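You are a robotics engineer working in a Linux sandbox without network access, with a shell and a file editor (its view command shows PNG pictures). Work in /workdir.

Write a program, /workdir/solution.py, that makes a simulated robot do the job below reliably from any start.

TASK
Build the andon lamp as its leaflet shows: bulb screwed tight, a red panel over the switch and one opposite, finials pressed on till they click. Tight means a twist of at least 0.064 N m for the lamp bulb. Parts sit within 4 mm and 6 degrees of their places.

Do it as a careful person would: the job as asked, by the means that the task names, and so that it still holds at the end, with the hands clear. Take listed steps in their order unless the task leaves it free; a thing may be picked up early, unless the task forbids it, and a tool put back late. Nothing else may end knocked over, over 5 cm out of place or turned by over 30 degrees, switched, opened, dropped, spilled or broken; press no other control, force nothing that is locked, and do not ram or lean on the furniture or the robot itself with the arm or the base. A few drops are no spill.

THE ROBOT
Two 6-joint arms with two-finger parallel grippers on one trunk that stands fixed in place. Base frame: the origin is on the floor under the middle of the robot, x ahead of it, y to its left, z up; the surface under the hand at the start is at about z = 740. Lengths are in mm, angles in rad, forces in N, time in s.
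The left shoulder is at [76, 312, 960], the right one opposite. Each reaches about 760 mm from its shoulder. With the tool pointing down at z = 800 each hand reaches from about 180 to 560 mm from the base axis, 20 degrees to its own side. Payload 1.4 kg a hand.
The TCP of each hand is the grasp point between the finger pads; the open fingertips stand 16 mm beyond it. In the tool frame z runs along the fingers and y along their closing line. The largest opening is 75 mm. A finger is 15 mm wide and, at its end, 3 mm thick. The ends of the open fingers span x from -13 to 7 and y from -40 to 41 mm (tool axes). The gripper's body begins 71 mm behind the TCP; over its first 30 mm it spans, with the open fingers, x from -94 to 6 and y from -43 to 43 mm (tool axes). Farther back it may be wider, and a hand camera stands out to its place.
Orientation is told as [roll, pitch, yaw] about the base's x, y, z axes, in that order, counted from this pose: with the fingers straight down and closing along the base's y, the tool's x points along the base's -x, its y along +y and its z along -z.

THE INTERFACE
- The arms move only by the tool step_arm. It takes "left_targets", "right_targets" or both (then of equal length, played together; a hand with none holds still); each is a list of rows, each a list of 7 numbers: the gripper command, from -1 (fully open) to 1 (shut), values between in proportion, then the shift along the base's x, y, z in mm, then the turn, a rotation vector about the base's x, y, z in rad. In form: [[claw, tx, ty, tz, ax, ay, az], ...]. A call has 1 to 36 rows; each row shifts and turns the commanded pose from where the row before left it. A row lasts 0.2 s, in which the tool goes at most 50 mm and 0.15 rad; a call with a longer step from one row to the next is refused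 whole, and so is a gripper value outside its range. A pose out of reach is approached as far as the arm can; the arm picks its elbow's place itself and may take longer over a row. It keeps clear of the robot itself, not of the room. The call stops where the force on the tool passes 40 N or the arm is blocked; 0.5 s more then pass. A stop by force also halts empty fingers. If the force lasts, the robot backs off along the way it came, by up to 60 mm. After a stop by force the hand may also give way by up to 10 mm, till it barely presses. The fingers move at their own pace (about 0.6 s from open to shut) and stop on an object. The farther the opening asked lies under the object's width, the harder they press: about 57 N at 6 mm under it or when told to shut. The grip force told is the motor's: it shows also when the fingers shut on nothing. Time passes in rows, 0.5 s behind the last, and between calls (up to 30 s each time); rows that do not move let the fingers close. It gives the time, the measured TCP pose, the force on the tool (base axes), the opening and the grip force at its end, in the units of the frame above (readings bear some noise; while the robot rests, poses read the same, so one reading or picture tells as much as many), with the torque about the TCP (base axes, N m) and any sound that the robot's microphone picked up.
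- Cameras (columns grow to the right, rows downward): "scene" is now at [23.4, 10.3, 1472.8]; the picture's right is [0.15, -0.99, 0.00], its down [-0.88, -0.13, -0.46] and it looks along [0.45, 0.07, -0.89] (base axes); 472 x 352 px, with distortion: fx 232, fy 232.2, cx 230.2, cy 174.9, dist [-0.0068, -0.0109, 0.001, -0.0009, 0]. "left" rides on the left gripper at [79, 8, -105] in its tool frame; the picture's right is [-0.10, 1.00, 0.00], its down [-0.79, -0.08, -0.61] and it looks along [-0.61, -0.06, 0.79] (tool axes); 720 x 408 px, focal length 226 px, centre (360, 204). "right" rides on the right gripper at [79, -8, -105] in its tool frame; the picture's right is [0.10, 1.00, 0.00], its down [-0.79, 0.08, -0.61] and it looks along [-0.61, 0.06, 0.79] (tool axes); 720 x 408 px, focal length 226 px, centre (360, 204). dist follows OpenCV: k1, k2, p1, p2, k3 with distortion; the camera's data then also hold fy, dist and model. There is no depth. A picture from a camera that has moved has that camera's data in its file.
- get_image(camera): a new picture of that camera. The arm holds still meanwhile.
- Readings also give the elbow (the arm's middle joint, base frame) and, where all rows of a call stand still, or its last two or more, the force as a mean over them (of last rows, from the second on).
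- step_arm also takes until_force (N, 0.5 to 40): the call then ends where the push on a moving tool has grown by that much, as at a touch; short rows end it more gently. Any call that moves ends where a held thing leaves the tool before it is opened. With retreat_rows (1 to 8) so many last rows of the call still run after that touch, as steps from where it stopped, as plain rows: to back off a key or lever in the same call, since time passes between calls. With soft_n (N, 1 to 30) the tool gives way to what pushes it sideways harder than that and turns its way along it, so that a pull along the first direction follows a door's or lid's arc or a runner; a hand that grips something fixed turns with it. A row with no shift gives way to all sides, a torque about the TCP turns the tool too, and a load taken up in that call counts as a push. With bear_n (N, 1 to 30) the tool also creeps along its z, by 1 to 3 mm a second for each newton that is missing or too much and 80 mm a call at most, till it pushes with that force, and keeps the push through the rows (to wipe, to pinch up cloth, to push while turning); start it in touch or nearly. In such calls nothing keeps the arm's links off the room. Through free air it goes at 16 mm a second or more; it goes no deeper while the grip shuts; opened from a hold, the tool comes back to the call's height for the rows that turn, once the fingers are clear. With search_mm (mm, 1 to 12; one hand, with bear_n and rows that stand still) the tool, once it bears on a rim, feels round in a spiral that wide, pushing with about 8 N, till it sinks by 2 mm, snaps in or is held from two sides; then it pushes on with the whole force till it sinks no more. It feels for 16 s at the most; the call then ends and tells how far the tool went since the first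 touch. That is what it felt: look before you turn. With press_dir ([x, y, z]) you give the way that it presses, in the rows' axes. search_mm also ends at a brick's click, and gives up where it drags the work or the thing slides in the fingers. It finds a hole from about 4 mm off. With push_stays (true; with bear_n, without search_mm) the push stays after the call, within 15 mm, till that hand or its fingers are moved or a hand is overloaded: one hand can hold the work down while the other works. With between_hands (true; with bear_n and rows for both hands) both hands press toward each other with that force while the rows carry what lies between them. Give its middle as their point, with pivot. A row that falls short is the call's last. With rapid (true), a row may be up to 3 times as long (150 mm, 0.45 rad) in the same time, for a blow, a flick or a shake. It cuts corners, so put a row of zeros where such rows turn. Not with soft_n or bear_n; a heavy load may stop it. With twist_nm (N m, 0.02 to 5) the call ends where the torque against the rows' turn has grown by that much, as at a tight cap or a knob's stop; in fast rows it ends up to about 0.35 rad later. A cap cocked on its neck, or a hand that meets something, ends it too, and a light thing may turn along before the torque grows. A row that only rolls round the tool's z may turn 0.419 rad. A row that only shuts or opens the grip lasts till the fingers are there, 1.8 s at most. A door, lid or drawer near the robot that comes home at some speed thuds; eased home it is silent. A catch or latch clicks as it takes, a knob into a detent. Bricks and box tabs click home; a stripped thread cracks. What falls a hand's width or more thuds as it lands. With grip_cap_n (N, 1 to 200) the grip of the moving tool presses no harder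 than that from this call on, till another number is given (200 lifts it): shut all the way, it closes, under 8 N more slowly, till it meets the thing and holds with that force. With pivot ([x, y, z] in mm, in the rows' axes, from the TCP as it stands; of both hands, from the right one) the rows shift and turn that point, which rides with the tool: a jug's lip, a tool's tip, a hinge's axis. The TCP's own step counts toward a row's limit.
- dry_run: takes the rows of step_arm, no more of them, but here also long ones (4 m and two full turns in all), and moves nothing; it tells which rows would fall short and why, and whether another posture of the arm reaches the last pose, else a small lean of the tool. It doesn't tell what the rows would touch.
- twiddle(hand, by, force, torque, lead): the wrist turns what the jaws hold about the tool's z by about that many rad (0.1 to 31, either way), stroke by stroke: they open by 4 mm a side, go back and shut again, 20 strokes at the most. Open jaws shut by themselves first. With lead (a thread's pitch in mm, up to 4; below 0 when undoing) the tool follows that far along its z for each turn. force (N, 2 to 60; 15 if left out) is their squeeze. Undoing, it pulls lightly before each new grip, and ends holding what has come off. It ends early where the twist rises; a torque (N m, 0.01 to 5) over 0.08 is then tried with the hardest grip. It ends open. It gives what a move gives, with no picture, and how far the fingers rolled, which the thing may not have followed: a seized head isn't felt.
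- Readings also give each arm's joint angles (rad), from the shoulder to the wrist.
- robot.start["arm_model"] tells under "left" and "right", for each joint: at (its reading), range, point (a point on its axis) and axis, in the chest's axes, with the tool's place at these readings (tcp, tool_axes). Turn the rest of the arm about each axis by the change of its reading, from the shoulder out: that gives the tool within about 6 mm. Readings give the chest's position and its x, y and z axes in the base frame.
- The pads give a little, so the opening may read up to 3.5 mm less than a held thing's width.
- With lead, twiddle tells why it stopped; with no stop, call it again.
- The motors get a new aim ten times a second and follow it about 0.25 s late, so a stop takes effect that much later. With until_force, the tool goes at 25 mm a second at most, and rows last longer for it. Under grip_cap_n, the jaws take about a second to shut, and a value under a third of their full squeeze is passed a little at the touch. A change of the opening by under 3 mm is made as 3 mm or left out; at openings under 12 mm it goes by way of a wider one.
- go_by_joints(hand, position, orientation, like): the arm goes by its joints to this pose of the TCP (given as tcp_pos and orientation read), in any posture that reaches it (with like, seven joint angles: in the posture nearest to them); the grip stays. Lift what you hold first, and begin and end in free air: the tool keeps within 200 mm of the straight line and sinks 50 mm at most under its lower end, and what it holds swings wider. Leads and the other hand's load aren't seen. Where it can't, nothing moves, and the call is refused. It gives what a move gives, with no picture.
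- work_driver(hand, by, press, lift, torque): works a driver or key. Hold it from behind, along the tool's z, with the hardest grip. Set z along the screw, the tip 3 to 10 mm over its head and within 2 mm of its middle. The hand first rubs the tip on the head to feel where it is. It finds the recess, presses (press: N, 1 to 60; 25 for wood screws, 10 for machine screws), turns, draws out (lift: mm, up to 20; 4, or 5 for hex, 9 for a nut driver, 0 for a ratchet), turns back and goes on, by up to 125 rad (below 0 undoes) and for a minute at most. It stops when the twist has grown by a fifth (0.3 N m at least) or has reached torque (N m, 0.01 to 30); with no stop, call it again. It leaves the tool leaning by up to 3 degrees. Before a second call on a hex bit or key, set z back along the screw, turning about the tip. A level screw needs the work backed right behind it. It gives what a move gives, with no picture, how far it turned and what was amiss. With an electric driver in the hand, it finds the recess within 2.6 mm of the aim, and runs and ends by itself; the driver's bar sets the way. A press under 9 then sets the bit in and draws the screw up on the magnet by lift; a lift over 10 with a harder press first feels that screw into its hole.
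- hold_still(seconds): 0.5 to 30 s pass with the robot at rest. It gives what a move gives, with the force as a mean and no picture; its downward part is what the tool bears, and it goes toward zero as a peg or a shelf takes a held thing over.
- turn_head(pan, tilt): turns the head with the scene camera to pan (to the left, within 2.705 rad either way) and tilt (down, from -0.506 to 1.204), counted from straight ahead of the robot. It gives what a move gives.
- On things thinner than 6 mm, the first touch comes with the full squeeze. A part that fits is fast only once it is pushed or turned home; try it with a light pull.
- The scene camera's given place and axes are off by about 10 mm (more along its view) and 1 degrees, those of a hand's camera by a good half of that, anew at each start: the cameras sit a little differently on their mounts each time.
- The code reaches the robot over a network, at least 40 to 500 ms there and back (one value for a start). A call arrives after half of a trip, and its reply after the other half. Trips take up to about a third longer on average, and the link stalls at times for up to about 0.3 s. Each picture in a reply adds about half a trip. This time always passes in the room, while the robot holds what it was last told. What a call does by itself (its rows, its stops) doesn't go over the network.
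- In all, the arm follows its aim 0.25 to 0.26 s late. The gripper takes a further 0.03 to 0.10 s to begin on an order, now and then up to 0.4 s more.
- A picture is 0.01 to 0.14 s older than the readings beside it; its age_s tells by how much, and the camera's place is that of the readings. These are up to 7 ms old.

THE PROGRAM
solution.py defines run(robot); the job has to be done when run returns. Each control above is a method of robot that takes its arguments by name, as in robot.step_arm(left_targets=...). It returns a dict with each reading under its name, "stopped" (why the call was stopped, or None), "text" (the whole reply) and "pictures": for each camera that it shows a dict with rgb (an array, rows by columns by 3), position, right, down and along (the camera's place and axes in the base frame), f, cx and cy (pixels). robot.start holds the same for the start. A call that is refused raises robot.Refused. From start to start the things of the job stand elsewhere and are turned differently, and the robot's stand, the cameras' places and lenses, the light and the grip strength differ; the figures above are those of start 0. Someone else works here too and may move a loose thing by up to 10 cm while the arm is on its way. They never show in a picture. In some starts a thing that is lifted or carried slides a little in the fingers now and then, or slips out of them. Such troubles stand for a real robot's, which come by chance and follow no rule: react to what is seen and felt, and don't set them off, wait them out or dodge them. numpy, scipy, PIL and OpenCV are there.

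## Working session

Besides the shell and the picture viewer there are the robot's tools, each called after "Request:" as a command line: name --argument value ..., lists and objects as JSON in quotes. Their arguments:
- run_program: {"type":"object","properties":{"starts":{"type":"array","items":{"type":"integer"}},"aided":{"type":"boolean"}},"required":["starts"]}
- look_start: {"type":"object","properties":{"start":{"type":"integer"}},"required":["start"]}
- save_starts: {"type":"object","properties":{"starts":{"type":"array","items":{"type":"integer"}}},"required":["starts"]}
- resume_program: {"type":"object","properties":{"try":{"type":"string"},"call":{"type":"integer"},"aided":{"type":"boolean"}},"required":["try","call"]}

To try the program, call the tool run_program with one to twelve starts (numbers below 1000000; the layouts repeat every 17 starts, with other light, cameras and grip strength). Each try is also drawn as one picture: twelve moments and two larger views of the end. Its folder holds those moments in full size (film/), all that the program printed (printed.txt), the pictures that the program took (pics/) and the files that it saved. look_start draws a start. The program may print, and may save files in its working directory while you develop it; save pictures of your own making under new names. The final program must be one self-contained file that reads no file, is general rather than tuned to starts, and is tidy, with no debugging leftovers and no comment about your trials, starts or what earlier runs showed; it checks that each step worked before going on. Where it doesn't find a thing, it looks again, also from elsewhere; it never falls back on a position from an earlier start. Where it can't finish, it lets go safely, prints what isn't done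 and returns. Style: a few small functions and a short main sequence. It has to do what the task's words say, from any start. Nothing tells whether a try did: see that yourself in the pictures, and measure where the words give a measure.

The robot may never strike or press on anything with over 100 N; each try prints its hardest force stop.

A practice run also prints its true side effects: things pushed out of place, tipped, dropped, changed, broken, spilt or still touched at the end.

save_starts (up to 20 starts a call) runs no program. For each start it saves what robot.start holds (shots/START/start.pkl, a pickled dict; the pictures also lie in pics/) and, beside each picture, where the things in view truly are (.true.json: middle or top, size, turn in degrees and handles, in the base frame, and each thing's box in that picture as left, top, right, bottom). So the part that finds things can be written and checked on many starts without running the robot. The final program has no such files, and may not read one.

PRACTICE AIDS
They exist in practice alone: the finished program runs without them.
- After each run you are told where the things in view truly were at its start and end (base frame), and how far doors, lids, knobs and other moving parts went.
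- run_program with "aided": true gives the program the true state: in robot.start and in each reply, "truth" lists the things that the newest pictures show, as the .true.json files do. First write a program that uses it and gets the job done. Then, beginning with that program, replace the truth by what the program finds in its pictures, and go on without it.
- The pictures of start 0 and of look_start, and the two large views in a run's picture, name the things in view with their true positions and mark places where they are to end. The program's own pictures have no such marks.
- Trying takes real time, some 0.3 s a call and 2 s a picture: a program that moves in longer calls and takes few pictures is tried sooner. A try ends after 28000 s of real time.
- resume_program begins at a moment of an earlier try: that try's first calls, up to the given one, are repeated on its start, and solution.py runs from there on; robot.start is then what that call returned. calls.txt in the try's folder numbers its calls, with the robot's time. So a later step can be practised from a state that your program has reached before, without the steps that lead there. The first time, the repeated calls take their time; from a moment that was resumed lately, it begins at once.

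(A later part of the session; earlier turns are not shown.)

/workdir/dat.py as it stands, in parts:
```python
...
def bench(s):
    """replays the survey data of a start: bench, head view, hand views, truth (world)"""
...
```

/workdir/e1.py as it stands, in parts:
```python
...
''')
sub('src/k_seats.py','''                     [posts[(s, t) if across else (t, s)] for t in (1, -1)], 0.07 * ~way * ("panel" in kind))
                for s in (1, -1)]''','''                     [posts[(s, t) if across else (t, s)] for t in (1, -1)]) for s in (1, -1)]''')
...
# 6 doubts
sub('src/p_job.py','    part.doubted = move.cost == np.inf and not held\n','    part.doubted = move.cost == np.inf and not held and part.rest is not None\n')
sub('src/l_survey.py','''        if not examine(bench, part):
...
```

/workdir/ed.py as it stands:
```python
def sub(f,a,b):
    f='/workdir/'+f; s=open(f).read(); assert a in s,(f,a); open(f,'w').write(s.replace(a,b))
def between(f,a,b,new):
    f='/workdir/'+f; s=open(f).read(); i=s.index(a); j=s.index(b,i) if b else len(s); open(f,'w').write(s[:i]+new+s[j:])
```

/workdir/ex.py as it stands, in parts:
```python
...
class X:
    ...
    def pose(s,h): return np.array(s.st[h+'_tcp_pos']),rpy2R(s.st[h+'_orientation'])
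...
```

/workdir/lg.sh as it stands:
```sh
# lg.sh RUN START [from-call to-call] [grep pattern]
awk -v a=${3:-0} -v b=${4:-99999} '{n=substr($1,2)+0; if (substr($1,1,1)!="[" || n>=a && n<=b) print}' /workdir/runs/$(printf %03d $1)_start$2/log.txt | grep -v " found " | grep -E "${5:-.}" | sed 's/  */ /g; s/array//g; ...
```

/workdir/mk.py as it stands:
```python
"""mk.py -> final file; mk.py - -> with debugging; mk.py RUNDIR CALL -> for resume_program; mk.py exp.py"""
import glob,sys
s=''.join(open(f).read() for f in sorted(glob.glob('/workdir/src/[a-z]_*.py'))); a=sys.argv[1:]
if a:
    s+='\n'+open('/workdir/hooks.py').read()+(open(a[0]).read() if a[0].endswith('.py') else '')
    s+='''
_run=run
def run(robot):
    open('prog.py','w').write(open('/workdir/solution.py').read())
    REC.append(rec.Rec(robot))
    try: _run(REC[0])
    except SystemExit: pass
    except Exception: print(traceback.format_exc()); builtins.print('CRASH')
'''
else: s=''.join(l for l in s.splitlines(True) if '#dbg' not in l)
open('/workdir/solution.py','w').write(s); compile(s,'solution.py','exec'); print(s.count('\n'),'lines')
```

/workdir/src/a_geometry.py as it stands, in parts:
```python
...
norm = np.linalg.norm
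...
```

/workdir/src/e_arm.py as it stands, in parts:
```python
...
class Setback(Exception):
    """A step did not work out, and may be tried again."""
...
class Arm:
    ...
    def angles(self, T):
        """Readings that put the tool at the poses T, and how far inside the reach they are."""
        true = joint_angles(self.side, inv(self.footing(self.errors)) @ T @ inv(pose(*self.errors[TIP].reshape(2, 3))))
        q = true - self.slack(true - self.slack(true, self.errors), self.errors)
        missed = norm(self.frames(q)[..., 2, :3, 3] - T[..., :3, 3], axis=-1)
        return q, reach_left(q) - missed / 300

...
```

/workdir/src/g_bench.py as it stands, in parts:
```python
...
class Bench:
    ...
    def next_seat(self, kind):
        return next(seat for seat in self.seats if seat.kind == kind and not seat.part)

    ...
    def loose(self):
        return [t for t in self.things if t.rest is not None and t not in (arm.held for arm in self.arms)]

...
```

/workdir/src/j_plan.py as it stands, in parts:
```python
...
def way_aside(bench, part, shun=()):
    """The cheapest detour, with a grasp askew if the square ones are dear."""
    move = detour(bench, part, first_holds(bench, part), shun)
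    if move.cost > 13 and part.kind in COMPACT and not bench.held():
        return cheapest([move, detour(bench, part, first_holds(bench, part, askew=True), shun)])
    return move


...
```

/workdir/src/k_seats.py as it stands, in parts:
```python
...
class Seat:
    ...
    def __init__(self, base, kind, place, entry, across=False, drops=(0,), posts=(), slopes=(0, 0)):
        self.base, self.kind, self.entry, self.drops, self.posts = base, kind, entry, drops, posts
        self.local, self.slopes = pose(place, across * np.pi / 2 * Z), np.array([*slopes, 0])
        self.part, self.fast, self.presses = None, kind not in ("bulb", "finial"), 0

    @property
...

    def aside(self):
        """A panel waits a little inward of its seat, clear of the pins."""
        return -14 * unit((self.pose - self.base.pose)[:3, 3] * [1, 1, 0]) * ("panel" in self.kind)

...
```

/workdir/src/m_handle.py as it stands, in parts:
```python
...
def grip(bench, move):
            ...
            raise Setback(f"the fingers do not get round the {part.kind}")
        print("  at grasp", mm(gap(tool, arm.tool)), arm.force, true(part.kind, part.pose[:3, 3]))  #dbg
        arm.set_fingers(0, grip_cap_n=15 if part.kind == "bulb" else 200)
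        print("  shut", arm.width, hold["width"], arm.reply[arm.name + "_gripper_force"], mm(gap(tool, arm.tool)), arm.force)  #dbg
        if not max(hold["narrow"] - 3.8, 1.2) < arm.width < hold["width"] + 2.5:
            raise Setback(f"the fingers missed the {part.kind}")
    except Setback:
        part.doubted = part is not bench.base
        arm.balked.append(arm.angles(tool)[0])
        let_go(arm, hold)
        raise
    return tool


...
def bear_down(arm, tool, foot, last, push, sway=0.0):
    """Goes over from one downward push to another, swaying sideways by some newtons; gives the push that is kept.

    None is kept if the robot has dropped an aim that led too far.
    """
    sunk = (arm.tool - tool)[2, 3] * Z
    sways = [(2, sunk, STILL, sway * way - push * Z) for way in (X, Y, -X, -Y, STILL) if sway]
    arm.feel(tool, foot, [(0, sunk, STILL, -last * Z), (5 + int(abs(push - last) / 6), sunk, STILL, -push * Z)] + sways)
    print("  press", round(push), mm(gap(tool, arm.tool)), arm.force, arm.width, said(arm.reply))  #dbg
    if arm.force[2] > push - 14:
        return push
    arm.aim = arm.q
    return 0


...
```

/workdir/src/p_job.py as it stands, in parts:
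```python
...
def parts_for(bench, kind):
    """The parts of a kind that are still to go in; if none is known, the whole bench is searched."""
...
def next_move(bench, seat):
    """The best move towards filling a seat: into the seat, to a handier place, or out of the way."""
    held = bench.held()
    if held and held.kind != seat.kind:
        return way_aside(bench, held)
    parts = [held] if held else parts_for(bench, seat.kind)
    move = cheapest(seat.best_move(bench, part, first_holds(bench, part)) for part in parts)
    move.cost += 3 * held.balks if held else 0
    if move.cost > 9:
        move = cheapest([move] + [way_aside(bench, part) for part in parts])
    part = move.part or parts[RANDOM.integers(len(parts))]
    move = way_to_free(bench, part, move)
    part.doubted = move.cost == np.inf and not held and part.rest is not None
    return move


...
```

```bash
cd /workdir; W=150 ./lg.sh 32 104 0 9999 "==|press|setback|back|Trace|Error"
```

```text
[596] back [1.1 -4.9 8 -18.7 -20.7 7.6]
[602] pressing left 3.0 15.0 38
[603] press 6 [-0.8 -1.2 -1.4 2 3.6 1] [0.5 0.7 6.2] 14.5 
[604] press 9 [-0.2 0.1 -2.3 1.1 4 4.8] [-1.3 -0.1 7.4] 14.5 
[605] press 12 [-0.7 -1 -3.9 1 4 -0.2] [-2.1 1.4 10.5] 14.5 heard: snap
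[606] press 3 [-0.3 -0.6 -2.5 -1.2 -4.8 1.2] [-2.7 1.2 5] 14.5 
[609] back [0.9 -0.5 -0.5 -3.3 -10.8 0.5]
[609] == finial [55 -55] call 609 t=2126 cpu=33
[624] back [2.2 -3.5 -1.4 -7.7 -7.6 0.6]
[630] pressing left 14.1 30.0 26
[631] press 6 [-1.5 0.2 -1.9 0.8 3.8 -1] [-0.6 0.4 6] 14.8 
[632] press 8 [-1 -0.6 -2.5 -0.3 -2.7 -4.5] [4.6 -2.3 11.2] 14.8 
[633] press 10 [-1.4 0.3 -3.4 0.8 -2.5 -0.5] [-1.7 1.8 9.7] 14.8 
[634] press 13 [-1 0.2 -3.8 2.1 -0.2 -1.6] [2.2 -1.1 14.2] 14.8 
[635] press 15 [-1.5 0.9 -4.9 3.2 2.8 -1.1] [-1.5 0.7 14.4] 14.8 
[636] press 17 [-2.8 -0.3 -6 3.3 6.3 -1.1] [-3.6 2.2 15.9] 14.8 
[637] press 19 [-2.9 -0 -7.1 0.9 3.8 -2] [-1.3 1.4 19.1] 14.8 
[638] press 22 [-3.2 1.7 -9.6 7.6 12.2 1.4] [0.3 -0.5 23.7] 14.8 heard: snap
[639] press 3 [0.5 -2.7 -1.7 -17.1 -17.7 -1.6] [5 -2.3 7.7] 14.8 heard: pop
[642] back [1.5 -3.7 -8.1 -2.2 6 -0.3]
[642] setback: the finial does not snap on
[649] pressing right 14.4 25.0 28
[650] press 6 [-0.6 -1.2 -3.8 -2.6 8.5 -0.1] [-1.8 -1.8 3.7] 14.5 
[651] press 9 [-0.4 -1.9 -4.1 -0.3 7.2 -1.2] [1.3 1.3 9.5] 14.5 
[652] press 11 [-1.5 -0.9 -5.3 -2.3 7.6 1.9] [-3.4 -2.3 7.3] 14.5 
[653] press 14 [-1.9 0.1 -6.5 -1.2 10 0.8] [-2.2 -2.7 11.2] 14.5 heard: snap
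[654] press 3 [-0 -0.9 -4.4 4.3 1.3 2.1] [-6.7 -4.8 -1] 14.5 
[657] back [5.5 1.5 14.8 27.2 -40.9 -2.4]
[657] == finial [-55 55] call 657 t=2269 cpu=57
[674] back [1.8 3.3 -2.4 8.4 -2.3 -10]
[682] pressing left 1.1 10.0 40
[683] press 6 [0.1 -0.6 -0.9 1.4 2.5 1.7] [3.2 -2 7.5] 14.5 
[684] press 9 [-0.3 -0.6 -1.3 0.1 0 -0] [-0.4 -0.4 8.1] 14.5 
[685] press 12 [-0.6 -0.6 -2.1 -2.2 0.3 -2.1] [-0.1 -0.2 11] 14.5 
[686] press 14 [-0.7 -1 -2.5 -0.5 1.9 -1.3] [-1.2 0.4 12.3] 14.5 
[687] press 17 [-0.1 -0.5 -2.9 -3.9 5.9 1] [0.7 -0.7 18.6] 14.5 
[688] press 20 [-0.7 -0.6 -3.2 -3.6 4.9 -0.9] [0.1 -0.2 18.7] 14.5 
[689] press 23 [-0.8 -0.5 -4 -3.9 5.9 1] [0.4 -0.4 22.3] 14.5 
[690] press 25 [-0.9 -0.7 -4.7 -2.8 3.1 3.4] [-0.9 1 23.4] 14.5 
[691] press 28 [-2 -0.3 -6.5 2.3 9.8 2.6] [-0.2 0 27.2] 14.5 
[692] press 31 [-2.8 -0.5 -11.2 3 14.1 1] [-2.8 1.5 27.9] 14.5 heard: snap
[693] press 28 [-2.4 -0.3 -11.1 -1.8 6.4 1] [-3.3 0.8 26.3] 14.5 
[694] press 3 [0.6 0.3 -2.5 -10.1 -13.4 6.8] [-1.9 0.6 6.2] 14.5 
[697] back [-0.1 -2.7 1.5 -2.6 -9.9 -1.4]
[697] == finial [-55 -55] call 697 t=2383 cpu=76
[711] back [1.5 3.4 -2.5 6.2 -6.4 -5.7]
[718] pressing left 1.3 20.0 39
[719] press 6 [-0.8 1.7 -1 6.8 1.2 -0.5] [-3 3.7 1] 14.5 
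[720] press 9 [-0.8 0.5 -1.4 2.9 0.1 -2.1] [1.5 -0.9 6.6] 14.5 
[721] press 12 [-1.1 1.3 -1.9 6.8 2.1 -0.8] [-0.8 -0.7 9.3] 14.5 
[722] press 14 [-1.2 1.4 -3 4.6 3 -3] [-1.7 2.6 11.1] 14.5 
[723] press 17 [-2.2 0.2 -3.6 3 1 -3.4] [0.3 0.4 14.9] 14.5 
[724] press 20 [-2.5 0.7 -4.3 2.9 4.7 0.3] [-3.4 1.1 16.8] 14.5 
[725] press 23 [-2.5 0.3 -4.8 5.1 2 -0.8] [-1.8 1.7 20.7] 14.5 
[726] press 25 [-2.3 2.2 -6 8.7 5 0.2] [-2.7 1.3 22.2] 14.5 
[727] press 28 [-3.7 2.4 -11 9.3 11.5 -2] [-2.2 -0.3 24.8] 14.5 heard: snap
[728] press 25 [-3.1 2.8 -8.2 2.9 4.7 4.3] [-2 1.2 23.6] 14.5 
[729] press 3 [-0.4 0.1 -2.1 -10.4 -7 4.5] [-2.6 1.9 1.7] 14.5 
[732] back [0.3 -3.6 2 -9.8 -9.6 3.7]
[734] == end t=2478 cpu=85 19
```

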